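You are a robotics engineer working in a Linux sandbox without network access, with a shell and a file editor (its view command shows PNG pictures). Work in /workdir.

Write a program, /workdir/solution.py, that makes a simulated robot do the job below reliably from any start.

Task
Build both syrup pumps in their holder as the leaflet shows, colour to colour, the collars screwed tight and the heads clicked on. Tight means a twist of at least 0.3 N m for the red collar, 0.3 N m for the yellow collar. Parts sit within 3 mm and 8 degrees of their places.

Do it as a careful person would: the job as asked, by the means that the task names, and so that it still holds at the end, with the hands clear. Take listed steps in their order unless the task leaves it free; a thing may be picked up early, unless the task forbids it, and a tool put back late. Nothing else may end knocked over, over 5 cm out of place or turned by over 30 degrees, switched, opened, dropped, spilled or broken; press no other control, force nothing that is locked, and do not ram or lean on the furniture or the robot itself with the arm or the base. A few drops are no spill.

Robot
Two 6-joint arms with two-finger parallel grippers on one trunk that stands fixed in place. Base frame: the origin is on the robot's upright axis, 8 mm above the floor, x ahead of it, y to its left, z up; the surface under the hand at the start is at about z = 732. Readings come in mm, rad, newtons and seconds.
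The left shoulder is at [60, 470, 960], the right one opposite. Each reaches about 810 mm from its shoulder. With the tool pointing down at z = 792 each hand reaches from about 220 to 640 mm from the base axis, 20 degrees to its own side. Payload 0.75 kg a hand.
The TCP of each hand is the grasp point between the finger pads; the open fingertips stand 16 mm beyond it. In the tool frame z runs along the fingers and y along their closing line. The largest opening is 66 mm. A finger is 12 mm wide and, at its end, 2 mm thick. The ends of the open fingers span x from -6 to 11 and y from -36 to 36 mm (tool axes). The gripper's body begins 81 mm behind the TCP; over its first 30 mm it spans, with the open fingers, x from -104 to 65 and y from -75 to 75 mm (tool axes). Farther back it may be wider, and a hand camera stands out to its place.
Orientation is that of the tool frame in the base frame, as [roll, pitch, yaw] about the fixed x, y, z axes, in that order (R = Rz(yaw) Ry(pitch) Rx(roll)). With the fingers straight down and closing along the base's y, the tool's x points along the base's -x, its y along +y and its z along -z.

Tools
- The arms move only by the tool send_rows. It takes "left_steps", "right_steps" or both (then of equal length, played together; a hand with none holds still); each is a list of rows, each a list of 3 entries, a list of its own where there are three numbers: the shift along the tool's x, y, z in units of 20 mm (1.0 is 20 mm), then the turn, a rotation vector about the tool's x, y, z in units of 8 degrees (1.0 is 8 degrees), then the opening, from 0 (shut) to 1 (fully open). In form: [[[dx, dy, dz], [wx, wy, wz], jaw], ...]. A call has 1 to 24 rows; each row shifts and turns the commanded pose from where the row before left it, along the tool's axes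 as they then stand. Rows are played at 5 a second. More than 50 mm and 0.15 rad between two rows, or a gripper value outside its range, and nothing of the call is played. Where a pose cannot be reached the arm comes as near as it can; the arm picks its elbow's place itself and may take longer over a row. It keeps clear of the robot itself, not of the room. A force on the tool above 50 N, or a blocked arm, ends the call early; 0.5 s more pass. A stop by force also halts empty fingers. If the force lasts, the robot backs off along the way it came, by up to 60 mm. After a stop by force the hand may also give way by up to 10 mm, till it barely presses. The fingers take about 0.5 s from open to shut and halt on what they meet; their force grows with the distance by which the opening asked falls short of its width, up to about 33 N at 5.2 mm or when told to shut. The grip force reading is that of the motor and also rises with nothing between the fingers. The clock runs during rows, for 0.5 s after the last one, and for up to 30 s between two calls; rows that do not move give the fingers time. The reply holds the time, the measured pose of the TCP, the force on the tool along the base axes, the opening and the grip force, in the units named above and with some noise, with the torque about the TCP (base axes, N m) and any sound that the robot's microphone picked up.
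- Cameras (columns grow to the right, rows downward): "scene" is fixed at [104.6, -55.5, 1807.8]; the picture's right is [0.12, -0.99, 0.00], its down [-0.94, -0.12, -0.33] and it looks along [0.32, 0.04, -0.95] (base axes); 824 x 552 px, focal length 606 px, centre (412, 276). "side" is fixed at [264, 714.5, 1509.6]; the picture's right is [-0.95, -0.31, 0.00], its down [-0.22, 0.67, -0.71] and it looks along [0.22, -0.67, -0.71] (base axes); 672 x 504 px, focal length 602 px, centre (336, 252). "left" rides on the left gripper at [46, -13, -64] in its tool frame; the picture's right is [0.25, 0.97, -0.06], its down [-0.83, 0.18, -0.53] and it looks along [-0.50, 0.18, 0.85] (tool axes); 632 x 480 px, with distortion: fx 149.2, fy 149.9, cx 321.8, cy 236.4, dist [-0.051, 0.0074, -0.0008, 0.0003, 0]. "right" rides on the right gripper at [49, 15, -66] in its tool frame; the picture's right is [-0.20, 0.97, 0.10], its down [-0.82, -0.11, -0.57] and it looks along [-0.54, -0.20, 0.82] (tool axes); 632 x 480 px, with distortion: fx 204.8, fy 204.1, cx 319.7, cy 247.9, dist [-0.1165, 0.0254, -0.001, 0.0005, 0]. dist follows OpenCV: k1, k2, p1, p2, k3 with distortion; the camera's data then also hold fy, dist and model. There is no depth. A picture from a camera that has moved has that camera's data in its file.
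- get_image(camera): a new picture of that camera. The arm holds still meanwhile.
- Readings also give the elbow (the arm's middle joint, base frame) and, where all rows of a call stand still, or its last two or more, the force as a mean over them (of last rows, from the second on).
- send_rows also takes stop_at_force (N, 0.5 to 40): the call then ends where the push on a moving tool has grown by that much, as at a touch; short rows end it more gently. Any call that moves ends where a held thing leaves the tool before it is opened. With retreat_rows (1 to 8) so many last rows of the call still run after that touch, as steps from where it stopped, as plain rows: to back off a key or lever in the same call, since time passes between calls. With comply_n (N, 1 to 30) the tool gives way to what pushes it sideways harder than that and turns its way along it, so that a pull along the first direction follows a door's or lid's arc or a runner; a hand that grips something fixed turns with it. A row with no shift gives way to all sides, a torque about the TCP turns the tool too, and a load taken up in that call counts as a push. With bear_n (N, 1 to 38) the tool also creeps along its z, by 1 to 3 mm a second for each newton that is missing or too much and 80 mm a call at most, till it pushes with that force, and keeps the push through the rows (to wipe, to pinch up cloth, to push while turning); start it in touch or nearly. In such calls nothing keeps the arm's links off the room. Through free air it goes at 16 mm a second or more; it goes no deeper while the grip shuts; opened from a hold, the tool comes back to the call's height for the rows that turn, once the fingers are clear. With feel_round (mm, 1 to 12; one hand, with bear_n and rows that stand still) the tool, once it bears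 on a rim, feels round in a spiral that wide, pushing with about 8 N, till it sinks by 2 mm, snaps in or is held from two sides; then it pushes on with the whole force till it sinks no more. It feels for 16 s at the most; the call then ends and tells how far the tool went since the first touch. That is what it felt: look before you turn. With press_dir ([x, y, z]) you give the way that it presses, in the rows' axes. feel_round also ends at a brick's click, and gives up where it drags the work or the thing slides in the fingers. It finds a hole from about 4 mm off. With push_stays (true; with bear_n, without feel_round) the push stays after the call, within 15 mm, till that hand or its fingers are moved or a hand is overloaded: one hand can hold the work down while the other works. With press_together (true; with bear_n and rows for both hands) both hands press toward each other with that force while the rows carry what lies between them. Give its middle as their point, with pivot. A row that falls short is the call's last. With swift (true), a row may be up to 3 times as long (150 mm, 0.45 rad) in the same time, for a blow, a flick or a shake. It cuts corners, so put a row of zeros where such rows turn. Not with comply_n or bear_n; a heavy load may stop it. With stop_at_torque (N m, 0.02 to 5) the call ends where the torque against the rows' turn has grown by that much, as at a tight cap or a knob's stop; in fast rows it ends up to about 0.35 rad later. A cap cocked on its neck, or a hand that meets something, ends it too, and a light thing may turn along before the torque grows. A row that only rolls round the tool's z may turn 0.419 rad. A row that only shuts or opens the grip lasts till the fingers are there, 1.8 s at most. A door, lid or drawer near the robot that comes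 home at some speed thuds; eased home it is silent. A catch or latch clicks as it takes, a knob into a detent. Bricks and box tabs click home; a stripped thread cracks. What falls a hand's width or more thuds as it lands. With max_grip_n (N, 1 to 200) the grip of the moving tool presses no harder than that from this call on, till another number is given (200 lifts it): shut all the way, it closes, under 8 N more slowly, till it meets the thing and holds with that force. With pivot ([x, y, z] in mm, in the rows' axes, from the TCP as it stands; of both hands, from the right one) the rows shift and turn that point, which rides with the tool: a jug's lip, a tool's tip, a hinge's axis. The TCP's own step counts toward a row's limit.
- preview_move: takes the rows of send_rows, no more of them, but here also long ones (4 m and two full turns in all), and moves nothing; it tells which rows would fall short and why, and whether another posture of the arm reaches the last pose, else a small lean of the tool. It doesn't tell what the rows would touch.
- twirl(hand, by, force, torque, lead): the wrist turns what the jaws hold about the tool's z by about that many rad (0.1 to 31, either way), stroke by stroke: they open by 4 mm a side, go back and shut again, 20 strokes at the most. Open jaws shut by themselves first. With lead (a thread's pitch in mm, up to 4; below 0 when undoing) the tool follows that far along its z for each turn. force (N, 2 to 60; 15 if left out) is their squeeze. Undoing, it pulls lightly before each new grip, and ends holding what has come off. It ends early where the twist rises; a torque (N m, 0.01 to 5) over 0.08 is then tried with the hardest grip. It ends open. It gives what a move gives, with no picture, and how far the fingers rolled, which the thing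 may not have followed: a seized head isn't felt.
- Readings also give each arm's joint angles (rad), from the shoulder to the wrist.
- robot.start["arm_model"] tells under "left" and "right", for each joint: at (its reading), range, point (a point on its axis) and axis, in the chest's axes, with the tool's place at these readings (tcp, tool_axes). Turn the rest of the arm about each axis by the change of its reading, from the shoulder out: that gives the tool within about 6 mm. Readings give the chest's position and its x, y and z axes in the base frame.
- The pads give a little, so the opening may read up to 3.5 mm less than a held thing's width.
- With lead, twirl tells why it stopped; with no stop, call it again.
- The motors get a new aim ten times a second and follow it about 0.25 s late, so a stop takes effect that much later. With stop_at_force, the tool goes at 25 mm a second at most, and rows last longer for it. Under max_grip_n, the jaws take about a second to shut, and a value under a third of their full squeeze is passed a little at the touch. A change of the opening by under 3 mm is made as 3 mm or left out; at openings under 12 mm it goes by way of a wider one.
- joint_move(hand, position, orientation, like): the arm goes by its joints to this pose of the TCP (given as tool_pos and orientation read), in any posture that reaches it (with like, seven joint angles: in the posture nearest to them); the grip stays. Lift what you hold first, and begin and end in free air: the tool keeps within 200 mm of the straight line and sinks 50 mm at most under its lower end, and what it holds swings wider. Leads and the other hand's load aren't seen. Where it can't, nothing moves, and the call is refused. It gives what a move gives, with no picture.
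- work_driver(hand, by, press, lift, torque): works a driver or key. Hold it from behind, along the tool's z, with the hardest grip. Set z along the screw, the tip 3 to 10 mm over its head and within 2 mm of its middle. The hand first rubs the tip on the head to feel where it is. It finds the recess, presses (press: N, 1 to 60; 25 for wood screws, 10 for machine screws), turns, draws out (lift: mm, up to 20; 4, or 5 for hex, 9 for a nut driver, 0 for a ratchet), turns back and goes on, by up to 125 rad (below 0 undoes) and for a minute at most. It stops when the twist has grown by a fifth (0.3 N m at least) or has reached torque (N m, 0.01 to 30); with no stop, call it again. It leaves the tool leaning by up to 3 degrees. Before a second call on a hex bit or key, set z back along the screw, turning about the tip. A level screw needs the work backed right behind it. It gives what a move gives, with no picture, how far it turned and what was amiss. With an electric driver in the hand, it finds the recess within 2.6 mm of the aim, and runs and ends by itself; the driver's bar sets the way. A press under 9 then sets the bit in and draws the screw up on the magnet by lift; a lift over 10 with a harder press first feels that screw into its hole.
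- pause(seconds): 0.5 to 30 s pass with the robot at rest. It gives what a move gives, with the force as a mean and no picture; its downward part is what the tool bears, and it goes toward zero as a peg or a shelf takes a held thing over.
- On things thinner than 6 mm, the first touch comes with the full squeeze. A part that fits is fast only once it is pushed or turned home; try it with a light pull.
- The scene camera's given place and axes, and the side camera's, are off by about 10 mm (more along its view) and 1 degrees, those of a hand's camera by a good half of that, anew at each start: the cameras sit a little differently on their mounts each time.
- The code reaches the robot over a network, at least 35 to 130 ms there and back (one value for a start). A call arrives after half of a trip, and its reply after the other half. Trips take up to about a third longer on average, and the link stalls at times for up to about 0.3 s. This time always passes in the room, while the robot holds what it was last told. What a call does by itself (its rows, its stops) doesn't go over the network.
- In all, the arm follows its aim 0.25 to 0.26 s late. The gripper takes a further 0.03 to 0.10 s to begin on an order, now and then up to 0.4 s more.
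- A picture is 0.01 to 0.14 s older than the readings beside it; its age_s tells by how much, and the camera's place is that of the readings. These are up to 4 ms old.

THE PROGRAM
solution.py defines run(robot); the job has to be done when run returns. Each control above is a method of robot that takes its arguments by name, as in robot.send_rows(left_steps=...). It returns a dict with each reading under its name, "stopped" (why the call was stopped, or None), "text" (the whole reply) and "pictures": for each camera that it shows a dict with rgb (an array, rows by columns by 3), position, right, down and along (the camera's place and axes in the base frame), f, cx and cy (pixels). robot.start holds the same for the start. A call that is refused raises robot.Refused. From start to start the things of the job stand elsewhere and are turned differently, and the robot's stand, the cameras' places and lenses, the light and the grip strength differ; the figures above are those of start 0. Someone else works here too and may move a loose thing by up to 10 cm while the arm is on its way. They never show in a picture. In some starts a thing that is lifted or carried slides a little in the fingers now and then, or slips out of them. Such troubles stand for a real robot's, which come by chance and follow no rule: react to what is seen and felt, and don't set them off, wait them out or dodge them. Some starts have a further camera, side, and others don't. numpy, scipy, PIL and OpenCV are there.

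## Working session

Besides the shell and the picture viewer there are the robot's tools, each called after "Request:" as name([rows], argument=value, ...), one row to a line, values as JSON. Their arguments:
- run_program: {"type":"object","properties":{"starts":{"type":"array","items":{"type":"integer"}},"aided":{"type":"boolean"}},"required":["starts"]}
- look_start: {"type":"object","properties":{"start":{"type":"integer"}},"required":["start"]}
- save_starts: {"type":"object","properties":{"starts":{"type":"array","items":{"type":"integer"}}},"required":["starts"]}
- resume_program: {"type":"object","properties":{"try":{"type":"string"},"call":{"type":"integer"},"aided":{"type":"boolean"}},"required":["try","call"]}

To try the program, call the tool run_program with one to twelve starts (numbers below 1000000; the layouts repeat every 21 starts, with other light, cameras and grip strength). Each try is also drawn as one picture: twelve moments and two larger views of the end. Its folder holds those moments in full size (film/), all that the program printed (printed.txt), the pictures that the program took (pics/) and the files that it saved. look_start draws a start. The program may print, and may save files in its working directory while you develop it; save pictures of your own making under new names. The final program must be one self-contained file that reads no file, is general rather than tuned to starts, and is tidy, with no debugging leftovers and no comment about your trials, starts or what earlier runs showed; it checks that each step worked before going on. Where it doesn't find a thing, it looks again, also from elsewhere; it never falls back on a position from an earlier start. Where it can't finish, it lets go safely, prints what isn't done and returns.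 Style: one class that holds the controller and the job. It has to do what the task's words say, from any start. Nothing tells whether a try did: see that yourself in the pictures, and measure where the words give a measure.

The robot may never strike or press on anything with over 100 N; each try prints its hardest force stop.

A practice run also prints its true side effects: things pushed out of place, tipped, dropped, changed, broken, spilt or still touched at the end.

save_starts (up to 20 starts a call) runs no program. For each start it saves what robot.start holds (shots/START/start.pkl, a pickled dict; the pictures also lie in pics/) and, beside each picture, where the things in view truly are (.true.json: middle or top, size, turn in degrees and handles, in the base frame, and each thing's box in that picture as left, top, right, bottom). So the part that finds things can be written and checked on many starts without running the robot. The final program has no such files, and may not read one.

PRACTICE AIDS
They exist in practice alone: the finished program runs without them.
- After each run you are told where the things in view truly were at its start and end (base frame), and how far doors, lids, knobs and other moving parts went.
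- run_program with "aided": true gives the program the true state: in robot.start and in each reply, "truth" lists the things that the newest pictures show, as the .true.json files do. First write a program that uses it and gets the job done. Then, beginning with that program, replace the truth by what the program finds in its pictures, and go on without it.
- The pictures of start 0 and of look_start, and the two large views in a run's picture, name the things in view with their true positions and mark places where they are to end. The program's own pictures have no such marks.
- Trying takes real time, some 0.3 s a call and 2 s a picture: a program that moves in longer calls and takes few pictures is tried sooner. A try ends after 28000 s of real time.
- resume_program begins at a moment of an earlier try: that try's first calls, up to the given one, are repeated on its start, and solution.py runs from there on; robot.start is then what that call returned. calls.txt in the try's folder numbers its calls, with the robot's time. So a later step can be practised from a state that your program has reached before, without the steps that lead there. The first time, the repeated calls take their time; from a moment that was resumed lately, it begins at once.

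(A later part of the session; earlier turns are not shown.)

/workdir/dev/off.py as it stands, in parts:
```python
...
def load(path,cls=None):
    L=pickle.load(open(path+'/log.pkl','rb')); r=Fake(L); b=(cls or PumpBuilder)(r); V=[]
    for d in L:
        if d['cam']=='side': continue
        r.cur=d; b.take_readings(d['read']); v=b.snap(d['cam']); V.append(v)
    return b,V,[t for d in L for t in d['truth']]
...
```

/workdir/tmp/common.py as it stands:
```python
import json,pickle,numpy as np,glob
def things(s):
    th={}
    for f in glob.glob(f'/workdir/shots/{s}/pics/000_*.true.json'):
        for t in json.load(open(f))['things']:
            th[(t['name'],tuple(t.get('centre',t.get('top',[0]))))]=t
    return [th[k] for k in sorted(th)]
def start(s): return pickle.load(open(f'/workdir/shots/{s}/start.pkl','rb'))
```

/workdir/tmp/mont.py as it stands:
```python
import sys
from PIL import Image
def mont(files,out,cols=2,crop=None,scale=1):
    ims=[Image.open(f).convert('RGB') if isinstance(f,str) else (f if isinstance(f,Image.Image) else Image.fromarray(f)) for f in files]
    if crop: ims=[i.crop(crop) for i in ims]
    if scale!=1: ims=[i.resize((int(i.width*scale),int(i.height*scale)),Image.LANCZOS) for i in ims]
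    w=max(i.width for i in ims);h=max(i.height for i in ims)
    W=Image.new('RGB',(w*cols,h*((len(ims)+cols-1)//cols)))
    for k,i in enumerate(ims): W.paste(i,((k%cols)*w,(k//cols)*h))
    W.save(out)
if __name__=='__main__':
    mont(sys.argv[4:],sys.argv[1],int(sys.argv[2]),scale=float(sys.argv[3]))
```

```bash
cd /workdir && cat dev/harness.py dev/off.py dev/show.py dev/sub.py tmp/t4.py; cat tmp/o1.txt tmp/o2.txt
```

```text
"""dev wrapper: logging, checkpoints, truth"""
import os; os.environ['OPENBLAS_NUM_THREADS']='1'
import sys,pickle,time,re,json,traceback; sys.path[:0]=['/workdir/dev','/workdir/tmp']
from off import *
cv2.setNumThreads(1)
class Proxy:
    def __init__(s,r,n=0): s.r=r; s.n=n; s.start=r.start; s.Refused=r.Refused; s.truth=r.start.get('truth') or []; s.rgb=None
    def __getattr__(s,name):
        f=getattr(s.r,name)
        def g(**kw):
            s.n+=1; out=f(**kw)
            if name=='get_image': s.truth=out.get('truth') or []; s.rgb=out['pictures'][kw['camera']]['rgb']
            else:
                if out.get('stopped'): print(f'  [{s.n}] STOP',out['stopped'])
                ex=[l for l in out['text'].split('\n') if not re.match(r'(left|right)(_| joints allow)|time_s|chest',l) and l.strip()]
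                ex=[l for l in ex if not re.match(r'\d+ rows? (was |were )?played\.?$|Done\.?$',l)]
                if ex and s.verbose: print(f'  [{s.n}]',' | '.join(ex)[:400])
            return out
        return g
    verbose=True
def dump(b,path,**extra):
    d={k:v for k,v in b.__dict__.items() if k not in('robot','lenses','reply','views')}
    pickle.dump((d,{k:Record(**{a:x for a,x in vars(l).items() if a!='rays'}) for k,l in b.lenses.items()},extra),open(path,'wb'))
def restore(cls,path,robot=None):
    d,L,extra=pickle.load(open(path,'rb')); b=cls.__new__(cls); b.__dict__.update(d); b.robot=robot; b.views=[]
    b.lenses={k:make_lens(dict(rgb=np.zeros((l.size[1],l.size[0])),dist=l.dist,f=l.focal[0],fy=l.focal[1],cx=l.centre[0]+.5,cy=l.centre[1]+.5)) for k,l in L.items()}
    return b,extra
class Dev(PumpBuilder):
    def checkpoint(s,tag=''):
        dump(s,f'ck_{s.robot.n}.pkl'); print(f'CHECKPOINT {s.robot.n} {tag}')
    def snap(s,camera):
        v=super().snap(camera); v.n=s.robot.n; os.makedirs('v',exist_ok=True)
        cv2.imwrite(f'v/{v.n}.jpg',s.robot.rgb[...,::-1],[cv2.IMWRITE_JPEG_QUALITY,97,cv2.IMWRITE_JPEG_SAMPLING_FACTOR,cv2.IMWRITE_JPEG_SAMPLING_FACTOR_444])
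        dump(s,f'v/{v.n}.pkl',camera=camera,joints=v.joints,widths=v.widths); return v
    def centre(s,t):
        m=model(t.kind,t.colour); return apply(s.pose_of(t),m.middle*s.scale)-s.stand.pose[:3,3]
    def tr(s,t):
        c=s.centre(t); T=[x for x in s.robot.truth if t.kind in x['name']]
        if not T: return 'no truth'
        x=min(T,key=lambda x:norm(x['centre']-c)); P=s.pose_of(t)
        return f"{t.kind} est {c.round(1)} base z {P[2,3]:.1f} axis {np.degrees(P[:2,2]).round(1)} true-est {(x['centre']-c).round(1)} size {x['size']} z {np.round(np.array(x.get('foot_top_z',0))+s.stand.pose[2,3],1)} yaw {x['yaw']}"
    def seed_truth(s,v):
        st=int(os.getcwd().split('start')[-1])
        for k,c,p in true_poses(truth(st,s.robot.truth),SC[st%21]):
            t=s.add_thing(k,c,p); s.loosen(t,(1,1,.1),(.002,.002,.02))
        s.absorb(v,[t for t in s.things if t.kind!='leaflet']); best=None
        h=s.add_thing('holder',None,np.eye(4)); P=s.cover.copy(); N=[n.pose for n in s.nodes]; sc=s.scale
        def tryit(y,a):
            s.cover=P.copy(); s.scale=sc
            for n,p in zip(s.nodes,N): n.pose=p
            h.pose=shift(515,y,0)@turn(2,a); s.loosen(h,(30,50,0),(0,0,.1)); R=s.absorb(v,[h]); return R[0].score if R else 0
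        print('holder',tryit(*max([(y,a) for y in (0,80,160) for a in (-.1,0,.1)],key=lambda x:tryit(*x))),untwist(h.pose))
def load_view(run,n,cls=None):
    b,e=restore(cls or PumpBuilder,f'{run}/v/{n}.pkl'); return b,view_of(b,run,n)
def view_of(b,run,n):
    e=pickle.load(open(f'{run}/v/{n}.pkl','rb'))[2]; rgb=np.ascontiguousarray(cv2.imread(f'{run}/v/{n}.jpg')[...,::-1]); v=Record(lens=b.lenses[e['camera']],rgb=rgb,n=n,**e)
    v.image,v.table=develop(rgb,v.lens,b.camera_pose(v)); v.hues=classify(v.image,v.table); return v
import sys,pickle,time; sys.path[:0]=['/workdir/dev','/workdir/tmp']
from sol import *
import sol
from common import things as truth_things
from mont import mont
np.set_printoptions(precision=2,suppress=True,linewidth=200)
SC={0: 1.048, 1: 1.07, 2: 1.009, 3: 1.048, 4: 0.961, 5: 1.04, 6: 0.93, 7: 0.943, 8: 0.974, 9: 0.952, 10: 1.0, 11: 0.978, 12: 0.939, 13: 1.035, 14: 0.935, 15: 1.07, 16: 0.957, 17: 0.97, 18: 1.057, 19: 1.022, 20: 1.078}
class Fake:
    def __init__(s,L):
        s.L=L; rd=dict(L[0]['read']); pics={}
        for c in ('scene','left','right'):
            d=next(d for d in L if d['cam']==c); pics[c]=d
            if c!='scene': rd.update({k:v for k,v in d['read'].items() if k.startswith(c)})
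        s.start=dict(rd,pictures=pics)
    def get_image(s,camera): return {'pictures':{camera:s.cur}}
def load(path,cls=None):
    L=pickle.load(open(path+'/log.pkl','rb')); r=Fake(L); b=(cls or PumpBuilder)(r); V=[]
    for d in L:
        if d['cam']=='side': continue
        r.cur=d; b.take_readings(d['read']); v=b.snap(d['cam']); V.append(v)
    return b,V,[t for d in L for t in d['truth']]
def truth(s,extra=()):
    T=[]
    for t in list(truth_things(s%21))+list(extra):
        if not any(u['name']==t['name'] and norm(np.subtract(u['centre'],t['centre'])[:2])<15 for u in T): T.append(t)
    return T
def unopp(im): return np.clip(cv2.transform(im,np.linalg.inv(OPPONENT))*1.25,0,255).astype(np.uint8)
def overlay(b,v,wanted=None,k=1,box=None):
    d,seen=b.sight(v,wanted or b.things); im=cv2.resize(unopp(v.image),None,fx=k,fy=k,interpolation=cv2.INTER_CUBIC)
    for o in seen:
        for u in o.pixels:
            x,y=np.round((u+.5)*k-.5).astype(int); im[y,x]=(0,255,0)
    return im if box is None else im[box[1]*k:box[3]*k,box[0]*k:box[2]*k]
def true_poses(T,sc):
    zs={}
    out=[]
    for t in T:
        n=t['name'].split(); kind=n[-1]; col={'red':'red','strawberry':'red','mango':'yellow','yellow':'yellow'}.get(n[0]); yaw=np.radians(t['yaw']); c=np.array(t['centre'],float)
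        if kind=='head': c=c+turn(2,yaw)[:3,1]*13.5*sc; yaw+=np.pi/2
        if kind=='leaflet': yaw+=np.pi/2; c=c-turn(2,yaw)[:3,0]*t['size'][1]/2
        if kind=='rack':
            bb=min((np.array(x['centre'])-c for x in T if 'ball' in x['name']),key=norm)
            if bb@turn(2,yaw)[:3,0]<0: yaw+=np.pi
        out.append((kind,col,shift(c[0],c[1],19.3*sc*(kind=='ball'))@turn(2,yaw)))
    return out
import sys; sys.path.insert(0,'/workdir/dev')
from harness import *
import glob
# show.py run kind half n1 n2 ... : crops around the held/nearest thing, with overlay after absorbing
run=glob.glob(f'/workdir/runs/{sys.argv[1]}*')[0] if '/' not in sys.argv[1] else sys.argv[1]; kind=sys.argv[2]; half=int(sys.argv[3]); ims=[]
for n in sys.argv[4:]:
    raw=n.endswith('r'); pre=n.endswith('p'); n=int(n.rstrip('rp'))
    b,v=load_view(run,n); W=[t for t in b.things if t.kind!='leaflet']
    if not pre: R=b.absorb(v,W); print(n,v.camera,' '.join(f'{o.thing.kind[:4]}{o.score:.2f}' for o in R))
    k=max(1,round(210/half)) if half else 1
    im=cv2.resize(np.clip(v.rgb*(120/np.percentile(v.rgb,70)),0,255).astype(np.uint8),None,fx=k,fy=k,interpolation=cv2.INTER_CUBIC) if raw else overlay(b,v,k=k)
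    if half:
        C=b.follow(b.camera_chain(v))[0]; t=min(b.all_of(kind),key=lambda t:min(norm(b.pose_of(t)[:2,3]-b.tool(a)[:2,3]) for a in b.arms.values()))
        u=np.clip(project(v.lens,apply(inverse(C)@b.pose_of(t),model(t.kind,t.colour).middle*b.scale*(1.6 if kind in('barrel','bottle') else 1))),half,v.lens.size-half).astype(int)
        im=im[(u[1]-half)*k:(u[1]+half)*k,(u[0]-half)*k:(u[0]+half)*k]
    ims.append(im)
mont(ims,'/workdir/tmp/a.png',min(len(ims),4 if half else 3))
import glob
def sub(old,new,count=1):
    hits=[(f,open(f).read()) for f in sorted(glob.glob('/workdir/src/*.py'))]
    n=sum(t.count(old) for f,t in hits)
    assert n==count or (count==0 and n>0), (n,old)
    for f,t in hits:
        if old in t: open(f,'w').write(t.replace(old,new))
import sys; sys.path.insert(0,'/workdir/dev')
from off import *
class B(PumpBuilder):
    def find(s,t,V):
        s.log=[]; t0=time.time(); r=super().find(t,V); t.sc=r; t.log=s.log; return r
    def confirm(s,t,v,n):
        r=super().confirm(t,v,n); s.log.append((t.pose[:3,3].round(),round(t.pose[2,2],1),round(r,2))); return r
def report(b,s,ex):
    T=truth(s,ex); out=[]
    E={}
    for t in b.things:
        c=b.middle_of(t)-b.stand.pose[:3,3]; C=[x for x in T if t.kind in x['name'] and (t.colour is None or x['name'].split()[0] in {'red':('red','strawberry'),'yellow':('yellow','mango')}[t.colour])]
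        E[id(t)]=min((x['centre']-c for x in C),key=norm) if C else None
    m=np.median([e for e in E.values() if e is not None],0)
    G=[t for t in b.things if E[id(t)] is not None and norm(E[id(t)]-m)<12 and t.kind!='leaflet']; A=lambda t: np.c_[np.eye(3),np.cross(np.eye(3),b.middle_of(t)).T]
    x=np.linalg.lstsq(np.vstack([A(t) for t in G]),np.hstack([E[id(t)] for t in G]),rcond=None)[0]
    for t in b.things:
        if t.kind=='leaflet' and E[id(t)] is not None: L=[x for x in T if 'leaf' in x['name']][0]; out.append(str(untwist(inverse(t.pose)@true_poses([L],1)[0][2])[[0,1,5]]*[1,1,57]//1)); continue
        e=E[id(t)]; e=0 if e is None else norm(e-A(t)@x); out.append(f"{t.kind[:4]}{t.sc:.2f}"+('' if t.pose[2,2]>.9 else 'L')+(f'!{e:.0f}' if e>2.5 else ''))
    print(s,'off',m.round(),f'sc {b.scale/SC[s%21]:.3f}',*out,'MISSING' if b.missing else '',*[t.kind for t in b.missing])
if __name__=='__main__':
  for s in map(int,sys.argv[1:]):
    b,V,ex=load(glob.glob(f'runs/*_start{s}')[0] if (glob:=__import__('glob')) else 0,B); t0=time.time()
    b.search(V[:1],[t for t in b.missing if t.kind in('holder','rack','bottle','collar','head')]); n=len(b.things); t1=time.time()
    for k in (0,8): b.calibrate([V[i+k] for i in (5,8,6,4,3,1,7,2)])
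    for t in list(b.things): b.forget(t)
    b.search(V,list(b.missing)); print(n,f'{t1-t0:.0f}+{time.time()-t1:.0f}s',end=' '); report(b,s,ex)
    if len(sys.argv)==2:
        for t in b.missing: print(t.kind,[tuple(p[:3,3].round().astype(int).tolist()) for p in b.likely_poses(t,V)][:8],[x[2] for x in t.log[:12]]); print([(x['centre'],x['size']) for x in truth(s,ex) if t.kind in x['name']])
        P=np.uint8([(0,0,255),(255,0,0),(255,255,0),(160,110,50),(0,0,0),(255,255,255),(90,120,140),(90,170,90)]); mont([im for i in (0,3,13) for im in (overlay(b,V[i]),P[np.minimum(V[i].hues,7)])],'tmp/a.png',2)
    if 0: mont([overlay(b,V[i]) for i in (0,3,5,8,13,14)],'tmp/a.png',3,scale=.85)
6 2+30s 42 off [ 5. -0. -2.] sc 0.998 hold0.55 rack0.69 rack0.68 [10.  0. -1.] bott0.63 bott0.65 coll0.86 coll0.73 head0.83 head0.87 barr0.68 plun0.76 plun0.84 ball0.84 ball0.79 spri0.39 spri0.37 MISSING barrel
8 2+25s 43 off [ 0. 16. -1.] sc 0.996 hold0.71 rack0.81 rack0.85 [10. 27.  1.] bott0.73 bott0.62 coll0.91 coll0.90 head0.77 head0.80 barr0.75 barr0.68 plun0.82 plun0.72 ball0.79 ball0.76 spri0.54 spri0.39 
9 2+27s 44 off [-3. -5. -1.] sc 0.999 hold0.75 rack0.81 rack0.76 [ 4. -5.  0.] bott0.81 bott0.64 coll0.73 coll0.75 head0.86 head0.87 barr0.85 barr0.53 plun0.84 plun0.71 ball0.79 ball0.74 spri0.38 spri0.37 
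7 3+22s 48 off [-5.  6.  1.] sc 1.000 hold0.66 rack0.84 rack0.84 [ 4. -1. -1.] bott0.79 bott0.73 coll0.82 coll0.69 head0.78 head0.86 barr0.73 barr0.61L!151 plun0.86 plun0.70 ball0.75 ball0.77 spri0.46 MISSING spring
8 2+20s 49 off [ 3. 13.  2.] sc 0.998 hold0.78 rack0.83 rack0.82 [13. 16. -1.] bott0.82 bott0.72 coll0.84 coll0.58 head0.61 head0.65 barr0.89 barr0.72 plun0.80 plun0.82 ball0.72 ball0.62 spri0.49 spri0.50 
8 2+21s 50 off [6. 5. 2.] sc 0.995 hold0.71 rack0.82 rack0.54 [20.  4.  1.] bott0.79 bott0.63 coll0.89 coll0.82 head0.77 head0.82 barr0.67 barr0.75 plun0.87 plun0.80 ball0.79 ball0.76 spri0.56 spri0.50 
6 2+25s 45 off [ -3. -12.   3.] sc 0.998 hold0.84 rack0.88 rack0.74 [  6. -17.  -2.] bott0.79 bott0.69 coll0.92 coll0.57 head0.85 head0.85 barr0.79 barr0.90 plun0.80 plun0.81 spri0.65 spri0.51 MISSING ball ball
8 2+23s 46 off [-5. -5. -1.] sc 0.998 hold0.79 rack0.79 rack0.79 [  4. -10.   0.] bott0.79 bott0.72 coll0.87 coll0.90 head0.86 head0.85 barr0.66 barr0.69 plun0.88 plun0.68 ball0.76 ball0.73 spri0.52 spri0.56L!144 
9 2+25s 47 off [ 3. -2. -0.] sc 1.001 hold0.73 rack0.82 rack0.72 leaf1.00 bott0.79 bott0.71 coll0.85 coll0.73 head0.90 head0.82 barr0.67 barr0.69 plun0.87 plun0.83 ball0.70 ball0.72 spri0.53 spri0.34 
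8 2+24s 51 off [ 5. 11.  3.] sc 0.998 hold0.77 rack0.84 rack0.77 [10.  7.  1.] bott0.77 bott0.69 coll0.86 coll0.87 head0.92 head0.79 barr0.84 barr0.66 plun0.70 plun0.85 ball0.81 ball0.76 spri0.63 spri0.47 
7 2+22s 53 off [3. 9. 0.] sc 1.001 hold0.62 rack0.82 rack0.81 [ 2. -3.  0.] bott0.77 bott0.65 coll0.89 coll0.80 head0.81 head0.87 barr0.71 barr0.68 plun0.88 plun0.84 ball0.81 ball0.79 spri0.50 spri0.43 
9 2+20s 54 off [ 8. -8. -1.] sc 0.999 hold0.64 rack0.87 rack0.82 [ 18. -12.   0.] bott0.76 bott0.70 coll0.78 coll0.89 head0.93 head0.89 barr0.68 barr0.73 plun0.89 plun0.84 ball0.73 ball0.74 spri0.73 spri0.47 
```

```bash
cd /workdir && cat dev/exp1.py dev/exp2.py dev/exp3.py dev/exp4.py dev/exp5.py dev/exp6.py
```

```text
from harness import *
rad=np.radians
class E(Dev):
    def look(s,cam,extra=(),show=None):
        v=s.snap(cam); R=s.absorb(v,[t for t in s.things if t.kind!='leaflet']+[p for p in s.robot_pieces(v) if extra and p.kind=='finger' and p.arm.hand==cam])
        print(f'  look {v.n} {cam}',' '.join(f'{"*"*(o.thing is show)}{o.thing.kind[:4]}{o.score:.2f}' for o in R if show is None or o.thing is show or o.score<.4 and o.length>60), s.tr(show) if show else ''); return R
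    def survey(s):
        for a in s.arms.values(): s.take_command(a)
        for a in s.arms.values(): s.rest(a)
        s.seed_truth(s.snap('scene'))
        for a in s.arms.values():
            for x,y,z,ps,th in [(400,400,250,0,15),(480,480,220,70,0),(450,250,220,-90,0),(440,100,220,-40,30),(400,60,210,-100,15),(330,150,210,10,-5)]:
                s.travel(a,shift(x,y*a.side,z)@attitude(a.side*rad(ps),rad(th))); print('lag',(a.aim-a.joints)*1e3); s.look(a.hand,True)
            s.rest(a)
        s.checkpoint('survey')
    def settle(s,*a,**k):
        n=s.robot.n; r=super().settle(*a,**k); print('  settle',r,s.robot.n-n,a[0].trim*1e3); return r
    def plan(s,t,goal,rise):
        sp=PARTS[t.kind]; G=shift(sp.grip*s.scale*Z)@attitude(HEADINGS[None],TILTS[:,None]); best=(-np.inf,)
        r1=s.relief([t]); r2=s.relief([t]+[x for x in s.things if x.fitted and norm(x.pose[:2,3]-goal[:2,3])<20]); w=sp.width*s.scale
        for a in s.arms.values():
            A=s.merits(a,t.pose@G,w+16,r1,50); B=s.merits(a,goal@G,w+10,r2,rise); k=np.arange(36)
            M=A[:,:,None]+B[:,None,:]+np.where((k[:,None]-k)%max(sp.period//10,1)==0,0,-np.inf)
            if t.kind=='head': M[:,abs(np.sin(HEADINGS))>.78]=-np.inf
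            i,j,l=np.unravel_index(M.argmax(),M.shape)
            if M.max()>best[0]: best=(M.max(),a,G[i,j],goal@turn(2,HEADINGS[l]-HEADINGS[j]),np.degrees(TILTS[i]))
        print('plan',t.kind,best[0],best[1].hand,best[4]); return best[1:4]
    def pick(s,a,t,G,force=200):
        w=PARTS[t.kind].width*s.scale
        s.travel(a,shift(45*Z)@t.pose@G,w+16); s.loosen(t,(2,2,0),0); s.look(a.hand,show=t)
        s.glide(a,shift(14*Z)@t.pose@G,10); s.settle(a,shift(14*Z)@t.pose@G,tolerance=(1.2,1.2,1.5)); s.look(a.hand,show=t)
        s.glide(a,t.pose@G); s.settle(a,t.pose@G); s.look(a.hand,show=t)
        s.set_jaws(a,0,max_grip_n=force); print('grip',a.width,w,s.reply[a.hand+'_grasp_force'])
        s.hand_over(t,a); s.loosen(t,(.7,1.5,.7),(.03,.05,.03),s.tool(a)@shift(PAD))
        s.glide(a,shift(45*Z)@s.tool(a),10); print('lifted',a.width,(a.aim-a.joints)*1e3); s.look(a.hand,show=t); print('in hand',untwist(G@t.pose)*[1,1,1,57,57,57])
    def watch(s,a,point,tools):
        o=s.other(a); H=HEADINGS[None,None]; T=rad([40,50,60,70])[None,:,None]; D=np.array([70,110,160,220])
        C=shift(point)@attitude(H,T)@np.array([shift(-22,0,-d) for d in D])[:,None,None]
        m=s.merits(o,C,66,s.relief(),0); m=m+3*(1+C[...,2,2])-D[:,None,None]/60+2*np.sin(T)-2*np.cos(H-np.arctan2(tools[0][1,2]-tools[0][1,0],tools[0][0,2]-tools[0][0,0]))**2
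        rel=s.relief()
        for k in np.argsort(-m.ravel()):
            c=C.reshape(-1,4,4)[k]
            if m.ravel()[k]>-99 and s.gap_to_other(o,c,np.array(tools))>55 and s.clearance(o,shift(-15*Z)@c,66,rel)>20: print('watch',np.unravel_index(k,m.shape)); return s.travel(o,c,66)
    def bring(s,a,t,goal,entry):
        hover=lambda dz: shift(dz*Z)@goal@inverse(t.pose)
        s.travel(a,hover(entry+25)); s.watch(a,goal[:3,3]+entry*Z,[hover(entry+40),hover(0)])
        s.loosen(t,.3,(.005,.03,.005),s.tool(a)@shift(PAD)); s.both(a,t)
        s.glide(a,hover(entry+4)); s.settle(a,hover(entry+4),t.pose[:3,3]); s.both(a,t); s.settle(a,hover(entry+4),t.pose[:3,3]); return hover
    def both(s,a,t): s.look(s.other(a).hand,show=t); s.look(a.hand,show=t)
    def status(s,a,tag=''): print(f'  [{s.robot.n}]',tag,'off aim',(s.tool(a)-s.tool(a,a.aim))[:3,3].round(1),'z',round(s.tool(a)[2,3],1),'F',a.force,'T',a.torque,'w',a.width)
    def release(s,a,t):
        s.hand_over(t,None); t.fitted=True; s.set_jaws(a,a.width+12); s.glide(a,shift(35*Z)@s.tool(a,a.aim),10)
    def near(s,kind,col=None): return max([t for t in s.all_of(kind) if not t.fitted and col in(None,t.colour)],key=lambda t:t.pose[1,3])
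def run(robot):
    b=E(Proxy(robot)); b.survey(); s=b.scale
    h=b.all_of('holder')[0]; t=b.near('bottle','red'); goal=h.pose@shift(0,50*s,4*s)
    a,G,goal=b.plan(t,goal,60); b.pick(a,t,G); hover=b.bring(a,t,goal,32*s)
    b.glide(a,hover(20)); b.status(a); b.glide(a,hover(0)); b.status(a); b.both(a,t); b.release(a,t); b.loosen(t,1,.02); b.both(a,t); b.checkpoint('bottle')
    bt=t; t=b.near('barrel'); goal=bt.pose@shift(0,0,7.8*s)
    a,G,goal=b.plan(t,goal,115); b.pick(a,t,G); hover=b.bring(a,t,goal,86.2*s)
    b.glide(a,hover(51*s+4)); b.settle(a,hover(51*s+4),apply(t.pose,35*Z)); b.both(a,t); b.settle(a,hover(51*s+4),apply(t.pose,35*Z))
    for z in (40,20,1): b.glide(a,hover(z)); b.status(a)
    b.both(a,t); b.release(a,t); b.loosen(t,1,.02); b.both(a,t); b.checkpoint('barrel')
from harness import *
def run(robot):
    np.set_printoptions(precision=1,suppress=True,linewidth=200)
    b=Dev(Proxy(robot)); b.robot.verbose=False; a=b.arms['left']; b.take_command(a); b.take_command(b.other(a)); b.rest(b.other(a))
    st=int(os.getcwd().split('start')[-1]); f=open('out.txt','w'); B=turn(2,-.77)[:3,:3]
    for S in {1:(1,2),22:(3,5),43:(4,)}[st]:
        rng=np.random.default_rng(0); out=[]
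        for k in range(9):
            T=shift(520,20,170)@attitude(-.75+rng.normal()*.3,.5+rng.normal()*.05); b.travel(a,shift(30*Z)@T); b.glide(a,T,8); E=[(apply(T,PAD)-apply(b.tool(a),PAD))@B]
            T=shift(*rng.normal(size=2),0)@T
            for it in range(5):
                e=apply(T,PAD)-apply(b.tool(a),PAD); E.append(e@B)
                if it==4: break
                J=jacobian(a.joints,PAD); dq=np.zeros(6)
                if S==1:
                    b.rebase(a); W=np.r_[1/.6,1/.6,1/3,45,45,45]; R=W[:,None]*J; dq=np.linalg.solve(R.T@R+np.diag([30,200,300,60,30,20])**2,R.T@(W*np.r_[e,0,0,0])); dq[abs(dq)<np.array([.5,2,2,1.5,1.5,2])*1e-3]=0; b.play(a,[a.aim+.6*dq,a.aim+.9*dq])
                if S in(2,5):
                    dq=np.linalg.solve(J,np.r_[e*(.9,.9,.6),0,0,0])
                    if abs(dq[0])>6e-4: a.way[0]=np.sign(dq[0])
                    a.trim+=dq
                    b.play(a,[a.aim] if S==2 else [a.aim+[1e-4*(i%2),0,0,0,0,0] for i in range(5)])
                if S==3:
                    b.rebase(a); dq[[0,4]]=np.linalg.solve(J[:2][:,[0,4]],e[:2]); a.way[1:3]=0; dq[abs(dq)<np.array([.5,2,2,1.5,1.5,2])*1e-3]=0; b.play(a,[a.aim+.6*dq,a.aim+.9*dq])
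                if S==4:
                    goal=shift(e*(.8,.8,.6))@b.tool(a,a.aim); q=b.joints_for(a,goal); up=b.joints_for(a,shift(10*Z)@goal)+[.003,0,0,0,0,0]; b.play(a,[up]+paced([up,q],5))
            out.append(E)
        out=np.array(out); print('S',S,'rms per step (radial,lateral,z)',*np.sqrt((out**2).mean(0)),'mean0',out[:,0].mean(0),file=f)
        for o in out[:4]: print('   ',*o,file=f)
    f.close()
from exp1 import *
class F(E):
    def pick(s,a,t,G,force=200):
        w=PARTS[t.kind].width*s.scale
        s.travel(a,shift(45*Z)@t.pose@G,w+16); s.loosen(t,(2,2,0),0); s.look(a.hand,show=t)
        s.glide(a,shift(14*Z)@t.pose@G,10); s.settle(a,shift(14*Z)@t.pose@G,PAD,1.2,3); s.look(a.hand,show=t)
        s.glide(a,t.pose@G); s.settle(a,t.pose@G); s.look(a.hand,show=t)
        s.set_jaws(a,0,max_grip_n=force); print('grip',a.width,w,s.reply[a.hand+'_grasp_force'])
        s.hand_over(t,a); s.loosen(t,(.7,1.5,.7),(.03,.05,.03),s.tool(a)@shift(PAD))
        s.glide(a,shift(45*Z)@s.tool(a),10); print('lifted',a.width); s.look(a.hand,show=t); print('in hand',untwist(G@t.pose)*[1,1,1,57,57,57])
def resume(cls,run,n,robot):
    b,_=restore(cls,f'/workdir/runs/{run}/ck_{n}.pkl',Proxy(robot,n))
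    if not hasattr(b.mounts['left'],'given'):
        k=min(int(f[:-4]) for f in os.listdir('/workdir/runs/009_start1/v')); m=pickle.load(open(f'/workdir/runs/009_start1/v/{k}.pkl','rb'))[0]['mounts']
        for c in m: b.mounts[c].given=m[c].pose
    return b
def run(robot):
    sys.stdout=open('log.txt','w',buffering=1)
    b=resume(F,'009_start1',139,robot); s=b.scale
    bar=[t for t in b.all_of('barrel') if t.fitted][0]
    for kind,force,depth,rest in (('ball',12,-3,37),('spring',8,10,48),('plunger',20,24,70)):
        t=b.near(kind); goal=lambda: shift(apply(bar.pose,(98*s-depth)*Z))
        b.rest(b.arms['right'])
        a,G,g=b.plan(t,goal(),40); b.pick(a,t,G,force); hover=b.bring(a,t,g,max(depth,0))
        b.glide(a,hover(0)); b.status(a); b.both(a,t); b.release(a,t); t.pose=bar.pose@shift(rest*s*Z); b.loosen(t,(1,1,6),.02); b.both(a,t); b.checkpoint(kind)
from exp3 import *
def run(robot):
    sys.stdout=open('log.txt','w',buffering=1)
    b=resume(F,'013_start1',232,robot); s=b.scale; a=b.arms['left']
    for r in b.all_of('rack'): b.loosen(r,(3,3,0),(0,0,.02))
    bot=[t for t in b.all_of('bottle') if t.fitted][0]; t=b.near('collar','red')
    b.rest(b.arms['right']); b.look('right')
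    Gs=shift(11*s*Z)@attitude(HEADINGS,rad(30)); j=b.merits(a,t.pose@Gs,41*s+16,b.relief([t]),50).argmax(); G=Gs[j]
    g=shift(apply(bot.pose,94*s*Z))@turn(2,0-HEADINGS[j]); print('neck top',g[2,3])
    b.pick(a,t,G,200); hover=b.bring(a,t,g,46*s)
    for z in (32,25,15,8,3,0,-3,-6,-9,-12):
        b.glide(a,hover(z)); b.status(a,f'{z} base {b.pose_of(t)[2,3]-g[2,3]:.1f}')
        if z==32: b.settle(a,hover(z),PAD,.6,4); b.both(a,t); b.settle(a,hover(z),PAD,.6,4)
    b.both(a,t); b.checkpoint('collar on')
    c=shift(g[:3,3])
    for k in range(3):
        T0=b.tool(a,a.aim)
        for ang in (15,30,45,60,75,90):
            b.play(a,[b.joints_for(a,c@turn(2,-rad(x))@inverse(c)@T0) for x in (ang-10,ang-5,ang)]); b.status(a,f'{ang} base {b.pose_of(t)[2,3]-g[2,3]:.1f} lag {np.degrees(untwist(b.tool(a)@inverse(b.tool(a,a.aim)))[3:])}')
        b.loosen(t,.5,.02); b.both(a,t); b.hand_over(t,None); b.set_jaws(a,a.width+12); b.status(a,'open')
        b.play(a,[b.joints_for(a,c@turn(2,-rad(x))@inverse(c)@T0) for x in range(84,-1,-6)]); b.status(a,'back'); b.loosen(t,.5,.02); b.both(a,t)
        b.set_jaws(a,0); b.hand_over(t,a); b.status(a,'shut')
    b.checkpoint('3 strokes')
from exp3 import *
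def run(robot):
    sys.stdout=open('log.txt','w',buffering=1)
    b=resume(F,'014_start1',324,robot); s=b.scale; a=b.arms['left']
    bot=[t for t in b.all_of('bottle') if t.fitted][0]; t=a.held
    g=shift(apply(bot.pose,94*s*Z)); T0=b.tool(a,a.aim); c=shift(apply(T0,PAD)); tight=0
    def tq(): return a.torque[2]+np.cross(b.tool(a)[:3,3]-b.pose_of(t)[:3,3],a.force)[2]/1000
    def yaws():
        T=b.robot.get_image(camera='right')['truth']; return [(x['name'],x['yaw'],x['centre']) for x in T if x['name'] in('red collar','strawberry bottle')]
    for k in range(12):
        ang=0; line=[]
        while ang<90:
            st=4 if tight else 10; ang+=st
            b.play(a,[b.joints_for(a,c@turn(2,-rad(x))@inverse(c)@T0) for x in (ang-st/2,ang)]); line.append(round(tq(),2))
            if tq()>.3 or tight:
                tight+=1; b.status(a,f'{ang} tq {tq():.2f} base {b.pose_of(t)[2,3]-g[2,3]:.1f} lag {np.degrees(untwist(b.tool(a)@inverse(b.tool(a,a.aim)))[3:])}'); print(yaws())
                if tq()>.5 and tight<7: b.checkpoint('tight')
        print(k,*line); b.status(a)
        b.hand_over(t,None); b.set_jaws(a,a.width+12); T0=shift(-.9*Z)@T0
        b.play(a,[b.joints_for(a,c@turn(2,-rad(x))@inverse(c)@T0) for x in range(84,-1,-6)]); b.loosen(t,1.5,.02); b.look('right',show=t)
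        if tight>12: break
        b.set_jaws(a,0); b.hand_over(t,a)
    b.checkpoint('end')
from exp3 import *
K=np.array([43,300,400,10,37,10.4])*1e3
class G_(F):
    def settle(s,a,T,p=PAD,tol=.6):
        n=s.robot.n; e0=apply(s.tool(a),p)-apply(T,p); PumpBuilder.settle(s,a,T,p,tol); print('  settle',e0,'->',apply(s.tool(a),p)-apply(T,p),s.robot.n-n,a.trim*1e3)
    def pick(s,a,t,G,force=200):
        w=PARTS[t.kind].width*s.scale
        s.travel(a,shift(45*Z)@t.pose@G,w+16); s.loosen(t,(2,2,0),0); s.look(a.hand,show=t)
        s.sink(a,shift(18*Z)@t.pose@G); s.status(a); s.look(a.hand,show=t)
        s.sink(a,shift(6*Z)@t.pose@G); s.status(a); s.sink(a,t.pose@G); s.settle(a,t.pose@G,PAD,1); s.look(a.hand,show=t)
        s.set_jaws(a,0,max_grip_n=force); print('grip',a.width,w,s.reply[a.hand+'_grasp_force'])
        s.hand_over(t,a); s.loosen(t,(.7,1.5,.7),(.03,.05,.03),s.tool(a)@shift(PAD))
        s.glide(a,shift(45*Z)@s.tool(a,a.aim),10); print('lifted',a.width); s.look(a.hand,show=t); print('in hand',untwist(G@t.pose)*[1,1,1,57,57,57])
def run(robot):
    sys.stdout=open('log.txt','w',buffering=1)
    b=resume(G_,'015_start1',389,robot); s=b.scale; a=b.arms['left']
    t=a.held; b.release(a,t); b.glide(a,shift(30*Z)@b.tool(a,a.aim),10)
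    for x in b.things:
        if x.fitted: b.loosen(x,(2,2,1),.02)
    b.both(a,t); pl=[t for t in b.all_of('plunger') if t.fitted][0]; print(b.tr(pl)); h=b.all_of('holder')[0]
    t=b.near('head','red'); goal=lambda: shift(apply(pl.pose,42.3*s*Z))@turn(2,yaw_of(h.pose))
    b.rest(b.arms['right']); a,G,g=b.plan(t,goal(),40); b.rest(b.other(a)); b.pick(a,t,G)
    hover=lambda dz: shift(dz*Z)@goal()@inverse(t.pose)
    b.travel(a,hover(40)); b.watch(a,g[:3,3]-20*Z,[hover(50),hover(-20)]); b.loosen(t,.3,(.005,.03,.005),b.tool(a)@shift(PAD)); b.both(a,t)
    b.sink(a,hover(22)); b.status(a); b.sink(a,hover(14)); b.both(a,t); print(b.tr(pl)); b.settle(a,hover(14),t.pose[:3,3]); b.checkpoint('head hover')
    for z in (9,6,3,0):
        b.glide(a,hover(z)); b.status(a,f'{z} base {b.pose_of(t)[2,3]-g[2,3]:.1f}'); b.robot.get_image(camera=b.other(a).hand); print('     ',b.tr(t)); print('     ',b.tr(pl))
    b.checkpoint('head touch'); T0=hover(0)
    for k in range(24):
        now=b.tool(a); line=shift((now-T0)[2,3]*Z)@T0; qd=b.joints_for(a,line); J=jacobian(a.joints,PAD)
        step=.6*(qd-a.joints)+J.T@[0,0,-1.5,0,0,0]/K+np.linalg.solve(J,[0,0,-1,0,0,0]); a.trim=a.trim+step; b.play(a,[a.aim])
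        T=b.robot.get_image(camera=b.other(a).hand)['truth']
        print(k,b.robot.n,'pos',apply(b.tool(a),PAD)-apply(T0,PAD),'rot',np.degrees(untwist(b.tool(a)@inverse(T0))[3:]),'F',a.force,'trim',a.trim*1e3,[(x['name'][-4:],x['centre']) for x in T if norm(np.array(x['centre'][:2])-g[:2,3])<20 and x['name'][-4:] in('head','nger')])
        if a.force[2]>36: break
    b.checkpoint('pressed')
```

View /workdir/start0/pics/000_scene.png

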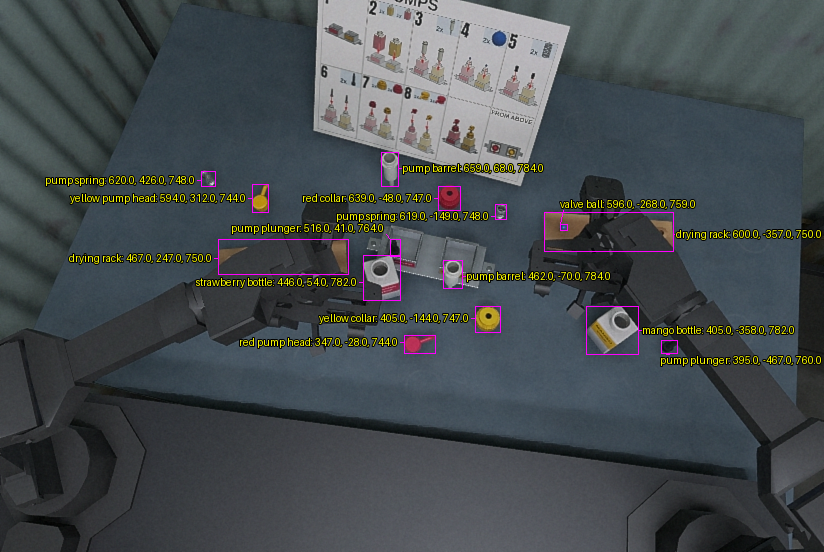

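```bash
cd /workdir && grep -v "^\[('\|look\|CHECK" runs/015_start1/log.txt | cut -c1-190 | head -40; grep -v look runs/014_start1/log.txt | cut -c1-150 | sed -n 8,26p; grep -v look runs/016_start1/log.txt | cut -c1-170 | tail -42 | head -24
```

```text
0 0.13 0.12 0.06 0.07 0.01 0.04 0.06 0.06 0.08
  [333]  off aim [-0.1 -2.5  6.1] z 117.4 F [-10.7   8.    0.3] T [ 0.02 -0.06  0.08] w 42.8
1 0.11 0.07 0.09 0.04 0.07 0.11 0.1 0.09 0.14
  [346]  off aim [-1.3 -2.5  4.7] z 115.1 F [-10.6   6.9  -0.8] T [-0.05 -0.18  0.12] w 42.6
2 0.06 0.05 0.06 0.01 0.05 0.06 0.11 0.09 0.1
  [359]  off aim [-0.7 -2.6  5.9] z 115.4 F [-10.1   7.5  -0.4] T [-0.06 -0.13  0.09] w 42.6
3 0.13 0.1 0.08 0.03 0.05 0.06 0.11 0.08 0.13
  [372]  off aim [-1.3 -2.7  4.7] z 113.3 F [-11.9   7.3   0.6] T [ 0.04 -0.1   0.1 ] w 42.4
  [384] 80 tq 0.40 base -13.4 lag [-0.52  0.54  0.67] off aim [ 0.8 -0.9  4.7] z 112.5 F [-9.5  6.8  0.7] T [-0.11 -0.11  0.39] w 42.1
  [386] 84 tq 0.62 base -13.3 lag [-0.54  1.17  1.47] off aim [1.4 0.3 4.8] z 112.5 F [-10.3   8.1  -0.2] T [-0.03 -0.03  0.6 ] w 42.1
  [388] 88 tq 0.87 base -13.4 lag [-0.45  1.34  2.36] off aim [1.6 0.8 4.7] z 112.4 F [-11.5   7.9   1.2] T [ 0.01 -0.25  0.85] w 42.1
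  [390] 92 tq 0.77 base -13.5 lag [-0.49  1.33  2.02] off aim [1.5 1.1 4.6] z 112.3 F [-10.5   8.   -0.5] T [ 0.06 -0.16  0.75] w 42.4
4 0.09 0.06 0.02 0.01 -0.03 0.05 0.09 0.4 0.62 0.87 0.77
  [391]  off aim [1.5 1.1 4.6] z 112.3 F [-10.5   8.   -0.5] T [ 0.06 -0.16  0.75] w 42.4
  [396] 4 tq 0.66 base -14.2 lag [-0.72  0.01  1.85] off aim [0.9 1.  5.2] z 112.0 F [ 6.4 -9.7 -0.2] T [0.4  0.22 0.62] w 42.6
  [398] 8 tq 0.63 base -14.1 lag [-0.92 -0.13  2.32] off aim [1.9 1.  5.4] z 112.2 F [ 8.1 -9.7 -1. ] T [0.34 0.11 0.58] w 42.7
  [400] 12 tq 0.59 base -14.2 lag [-0.78 -0.07  1.76] off aim [3.4 1.1 5.3] z 112.1 F [ 10.3 -11.9  -2.2] T [0.32 0.05 0.53] w 42.7
  [402] 16 tq 0.25 base -13.6 lag [-0.46 -0.59  0.66] off aim [4.1 0.6 5.8] z 112.6 F [  9.8 -11.   -2.3] T [0.13 0.06 0.19] w 41.9
  [404] 20 tq 0.48 base -13.4 lag [-0.83 -0.15  1.45] off aim [4.3 0.8 6. ] z 112.8 F [ 9.1 -9.6 -1.4] T [0.22 0.17 0.43] w 41.6
  [406] 24 tq 0.71 base -13.5 lag [-1.35 -0.03  2.29] off aim [4.7 1.2 6. ] z 112.8 F [  9.9 -11.7  -1.5] T [0.37 0.06 0.65] w 41.4
  [408] 28 tq 0.75 base -13.2 lag [-1.66  0.09  2.58] off aim [5.3 0.8 6.3] z 113.1 F [ 10.8 -12.3  -1.9] T [0.3  0.02 0.69] w 41.6
  [410] 32 tq 0.78 base -13.1 lag [-1.56  0.5   2.78] off aim [5.4 0.5 6.4] z 113.2 F [ 11.3 -12.5  -1.8] T [0.4  0.11 0.72] w 41.9
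  [412] 36 tq 0.70 base -12.9 lag [-1.65  0.32  2.64] off aim [5.3 0.  6.6] z 113.4 F [ 5.9 -6.3 -3.7] T [-0.01 -0.18  0.67] w 42.1
  [414] 40 tq 0.24 base -11.7 lag [-0.8  -0.55  0.47] off aim [ 3.5 -1.1  7.7] z 114.5 F [ 11.5 -10.5  -1.7] T [0.17 0.04 0.18] w 41.2
  [416] 44 tq 0.38 base -10.9 lag [-1.16 -0.11  1.  ] off aim [ 4.1 -0.7  8.5] z 115.3 F [ 7.4 -7.3 -2.2] T [0.14 0.03 0.34] w 40.7
  [418] 48 tq 0.48 base -10.5 lag [-1.24  0.3   1.18] off aim [ 4.5 -1.2  8.9] z 115.7 F [-5.3  3.9  0.4] T [-0.02 -0.23  0.5 ] w 40.5
  [420] 52 tq 0.55 base -10.8 lag [-1.67  0.27  1.6 ] off aim [ 4.8 -2.4  8.7] z 115.5 F [-1.7  0.2 -0.6] T [-0.04 -0.18  0.55] w 40.2
  [422] 56 tq 0.09 base -10.2 lag [-1.11 -0.65 -0.1 ] off aim [ 4.4 -4.7  9.2] z 116.0 F [ 0.8 -1.1  0. ] T [-0.2  -0.06  0.09] w 39.1
  [424] 60 tq 0.33 base -10.0 lag [-1.8  -0.48  0.6 ] off aim [ 3.9 -5.8  9.4] z 116.2 F [-0.1 -1.2 -1. ] T [-0.3  -0.12  0.32] w 38.4
  [426] 64 tq 0.29 base -9.3 lag [-1.53 -0.97 -0.4 ] off aim [ 2.9 -7.8 10. ] z 116.9 F [-0.3 -1.5 -0.3] T [-0.09 -0.33  0.28] w 37.0
  [428] 68 tq 0.37 base -9.2 lag [-1.58 -0.78 -0.39] off aim [ 2.3 -9.  10.1] z 116.9 F [-0.3 -2.9 -0.2] T [-0.12 -0.33  0.36] w 36.3
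  [430] 72 tq 0.51 base -8.5 lag [-2.05 -0.61  0.03] off aim [ 1.3 -9.9 10.8] z 117.6 F [ 1.7 -4.4 -3.2] T [-0.13 -0.36  0.49] w 35.8
  [432] 76 tq 0.51 base -8.1 lag [-2.11 -0.44  0.49] off aim [  0.6 -10.7  11.2] z 118.0 F [ 1.7 -6.6 -2. ] T [-0.15 -0.24  0.49] w 35.6
  [434] 80 tq 0.05 base -3.5 lag [-2.24 -2.05 -2.36] off aim [ -2.5 -14.8  15.6] z 122.5 F [ 1.3 -5.4  0.1] T [-0.24 -0.18  0.03] w 28.8
  [436] STOP stopped in row 2 (left hand): the held thing left the tool; the commanded pose is now the measured one
  [436] stopped in row 2 (left hand): the held thing left the tool; the commanded pose is now the measured one
  [437] 84 tq -0.13 base 5.0 lag [-0.14 -0.18 -0.15] off aim [ 0.2 -0.8  0.5] z 130.9 F [ 5.5 -4.7 -1.3] T [ 0.09  0.1  -0.14] w 0.6
  [439] 88 tq 0.05 base 4.5 lag [-2.65 -1.97 -1.24] off aim [ -6.1 -20.   23.6] z 130.4 F [-2.9 -2.4  9. ] T [ 0.02 -0.21  0.03] w 0.6
  [441] 92 tq 0.05 base 4.0 lag [-2.68 -1.67 -1.28] off aim [ -7.7 -20.2  23.2] z 130.0 F [-4.2 -1.9  9.7] T [ 0.13 -0.17  0.03] w 0.6
5 0.66 0.63 0.59 0.25 0.48 0.71 0.75 0.78 0.7 0.24 0.38 0.48 0.55 0.09 0.33 0.29 0.37 0.51 0.51 0.05 -0.13 0.05 0.05
  settle False 5 [ -1.87  10.53 -37.01  -3.7   24.47  11.09]
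  settle True 0 [ -1.91  10.6  -36.73  -3.69  24.21  13.01]
  [262] 32 base 35.7 off aim [ 0.1 -1.3  3.7] z 159.1 F [ 1.3 -2.   2.5] T [0.07 0.13 0.09] w 42.6
  settle False 5 [ -1.32  11.03 -45.72  -5.46  31.65  17.65]
  settle False 5 [  0.31   5.07 -33.58  -4.89  25.4   16.39]
  [275] 25 base 26.6 off aim [0.5 0.6 1.6] z 150.0 F [ 3.6 -3.9  2. ] T [0.1  0.14 0.07] w 42.6
  [276] 15 base 21.9 off aim [ 1.4 -0.3  6.9] z 145.3 F [ 1.9 -0.8  1.7] T [0.11 0.13 0.07] w 42.6
  [277] 8 base 14.5 off aim [ 1.6 -0.6  6.5] z 137.9 F [ 1.1 -0.1  1.9] T [0.08 0.17 0.07] w 42.6
  [278] 3 base 8.8 off aim [1.2 0.2 5.8] z 132.2 F [ 1.8 -2.4  2.5] T [0.11 0.16 0.07] w 42.6
  [279] 0 base 7.3 off aim [ 1.5 -0.3  7.3] z 130.7 F [ 0.9 -1.4  1.9] T [0.06 0.17 0.05] w 42.6
  [280] -3 base 4.3 off aim [ 1.7 -0.4  7.3] z 127.7 F [ 1.  -0.8  2.9] T [0.11 0.13 0.09] w 42.6
  [281] -6 base 1.2 off aim [ 1.9 -0.6  7.2] z 124.6 F [-0.2 -0.3  1.3] T [0.14 0.15 0.12] w 42.6
  [282] -9 base -0.2 off aim [ 2.1 -0.8  8.8] z 123.2 F [-0.1 -1.3  3.7] T [0.14 0.16 0.1 ] w 42.6
  [283] -12 base -6.0 off aim [ 0.9 -0.1  6. ] z 117.4 F [ 1.  -1.   0.7] T [0.19 0.12 0.08] w 42.7
CHECKPOINT 285 collar on
  [286] 15 base -6.3 lag [ 0.47 -0.26  0.02] off aim [ 1.3 -0.7  5.7] z 117.1 F [ 7.  -9.5 -0.6] T [0.34 0.15 0.07] w 42.6
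  [287] 30 base -6.1 lag [ 0.32 -0.28 -0.16] off aim [ 2.1 -1.6  5.9] z 117.3 F [ 6.3 -6.8 -1.2] T [0.31 0.18 0.07] w 42.7
  [288] 45 base -6.1 lag [ 0.23 -0.44 -0.73] off aim [ 2.  -2.5  5.9] z 117.3 F [ 3.9 -3.7 -3. ] T [ 0.01 -0.08  0.02] w 42.6
  [289] 60 base -6.3 lag [-0.19 -0.25 -0.8 ] off aim [ 1.9 -2.9  5.7] z 117.1 F [-8.9  7.8 -0.3] T [-0.06 -0.14  0.07] w 42.6
in hand [ 0.86  0.61  0.98  2.14 -2.12  0.73]
watch (np.int64(1), np.int64(3), np.int64(26))
  [415]  off aim [-1.2 -0.6 -1.8] z 189.0 F [-5.6 -5.9 -0.1] T [ 0.1  -0.17  0.03] w 28.1
plunger est [521.6  20.2 869.9] base z 97.8 axis [-0.3 -0.1] true-est [-0.6 -0.2  1.1] size [18.0, 18.0, 56.0] z [ 98.7 154.7] yaw -46.0
  settle [-1.08  0.12 -0.82] -> [ 0.08  0.83 -1.47] 4 [  1.69   2.26 -16.68  -0.17  14.77  -1.89]
CHECKPOINT 422 head hover
  [423] 9 base 9.3 off aim [-0.   1.1  0.4] z 178.2 F [3.1 3.1 2.8] T [-0.07  0.12 -0.03] w 28.1
      head est [507.8  22.7 907.6] base z 152.3 axis [-0.   0.3] true-est [-0.8 -1.7  1.4] size [30.0, 59.0, 24.0] z [151.7 177.7] yaw -90.0
      plunger est [521.6  20.2 869.9] base z 97.8 axis [-0.3 -0.1] true-est [-0.6  0.8  1.1] size [18.0, 18.0, 56.0] z [ 98.7 154.7] yaw -46.0
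  [425] 6 base 6.2 off aim [0.3 0.6 0.3] z 175.1 F [2.9 2.5 2.8] T [-0.1   0.13 -0.01] w 28.4
      head est [508.1  22.3 904.6] base z 149.3 axis [-0.1  0.2] true-est [-1.1 -1.3  1.4] size [30.0, 59.0, 24.0] z [149.7 174.7] yaw -90.0
      plunger est [521.6  20.2 869.9] base z 97.8 axis [-0.3 -0.1] true-est [ 0.4 -0.2  1.1] size [18.0, 18.0, 56.0] z [ 98.7 154.7] yaw -46.0
  [427] 3 base 6.4 off aim [0.6 0.9 3.5] z 175.3 F [ 0.4 -0.1  3.1] T [-0.14  0.13 -0.04] w 28.4
      head est [508.4  22.6 904.7] base z 149.5 axis [-0.2  0.1] true-est [-0.4 -1.6  1.3] size [30.0, 59.0, 24.0] z [149.7 174.7] yaw -90.0
      plunger est [521.6  20.2 869.9] base z 97.8 axis [-0.3 -0.1] true-est [0.4 0.8 1.1] size [18.0, 18.0, 56.0] z [ 98.7 154.7] yaw -46.0
  [429] 0 base 6.2 off aim [1.4 1.5 6.2] z 175.1 F [0.9 2.  4.4] T [-0.16  0.15 -0.02] w 28.4
      head est [509.3  23.3 904.4] base z 149.2 axis [-0.4 -0.1] true-est [-1.3 -1.3  1.6] size [30.0, 59.0, 24.0] z [149.7 173.7] yaw -90.0
      plunger est [521.6  20.2 869.9] base z 97.8 axis [-0.3 -0.1] true-est [0.4 0.8 1.1] size [18.0, 18.0, 56.0] z [ 98.7 154.7] yaw -46.0
CHECKPOINT 430 head touch
0 432 pos [0.48 0.31 2.33] rot [-0.02 -0.01 -0.01] F [1.6 1.6 4.2] trim [ 1.29  3.12 -8.64  3.71 19.52 -0.63] [('nger', [522.0, 20.0, 871.0]), ('head', [507.0, 20.0, 902.
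  [433] heard: snap
1 434 pos [ 0.15  0.07 -0.18] rot [0.01 0.02 0.02] F [2.  2.5 8.4] trim [ 1.33  5.56 -1.98  5.58 20.09 -0.33] [('nger', [521.0, 20.0, 871.0]), ('head', [507.0, 20.0, 900.
2 436 pos [ 0.4  -0.15 -0.18] rot [0.22 0.19 0.02] F [ 6.6  6.9 10.6] trim [ 1.52  9.26  2.39  6.49 21.75  0.62] [('nger', [521.0, 20.0, 871.0]), ('head', [507.0, 20.0, 9
3 438 pos [ 0.06 -0.8  -0.01] rot [ 0.11  0.36 -0.26] F [-2.4 -2.5  9.9] trim [ 2.93 13.31  6.01  3.2  24.41  3.79] [('nger', [521.0, 19.0, 871.0]), ('head', [507.0, 20.0
```

```bash
cd /workdir && cat > tmp/t6.py <<'E'
import sys; sys.path.insert(0,'/workdir/dev')
from off import *
import glob,json
ims=[]
for s in sorted(int(d.split('/')[-1]) for d in glob.glob('shots/*'))[21:][:12]:
    f=glob.glob(f'shots/{s}/pics/*scene.png')[0]; im=cv2.imread(f)[...,::-1]; T=json.load(open(f[:-4]+'.true.json')); T=T if isinstance(T,list) else T['things']
    L=[t for t in T if 'leaf' in t['name']][0]; bx=[v for k,v in L.items() if 'box' in k][0]; x=int(max(0,(bx[0]+bx[2])/2-140)); ims.append(cv2.resize(np.ascontiguousarray(im[0:200,x:x+280]),None,fx=1.4,fy=1.4,interpolation=cv2.INTER_CUBIC))
mont(ims,'tmp/a.png',4)
E
python tmp/t6.py; ls shots | tr '\n' ' '
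```

```text
0 1 10 11 12 13 14 15 16 17 18 19 2 20 21 22 23 24 25 26 27 28 29 3 30 31 32 33 34 35 36 37 38 39 4 5 6 7 8 9 Traceback (most recent call last):
  File "/workdir/tmp/t6.py", line 7, in <module>
    L=[t for t in T if 'leaf' in t['name']][0]; bx=[v for k,v in L.items() if 'box' in k][0]; x=int(max(0,(bx[0]+bx[2])/2-140)); ims.append(cv2.resize(np.ascontiguousarray(im[0:200,x:x+280]),None,fx=1.4,fy=1.4,interpolation=cv2.INTER_CUBIC))
      ~~~~~~~~~~~~~~~~~~~~~~~~~~~~~~~~~~~~~^^^
IndexError: list index out of range
```

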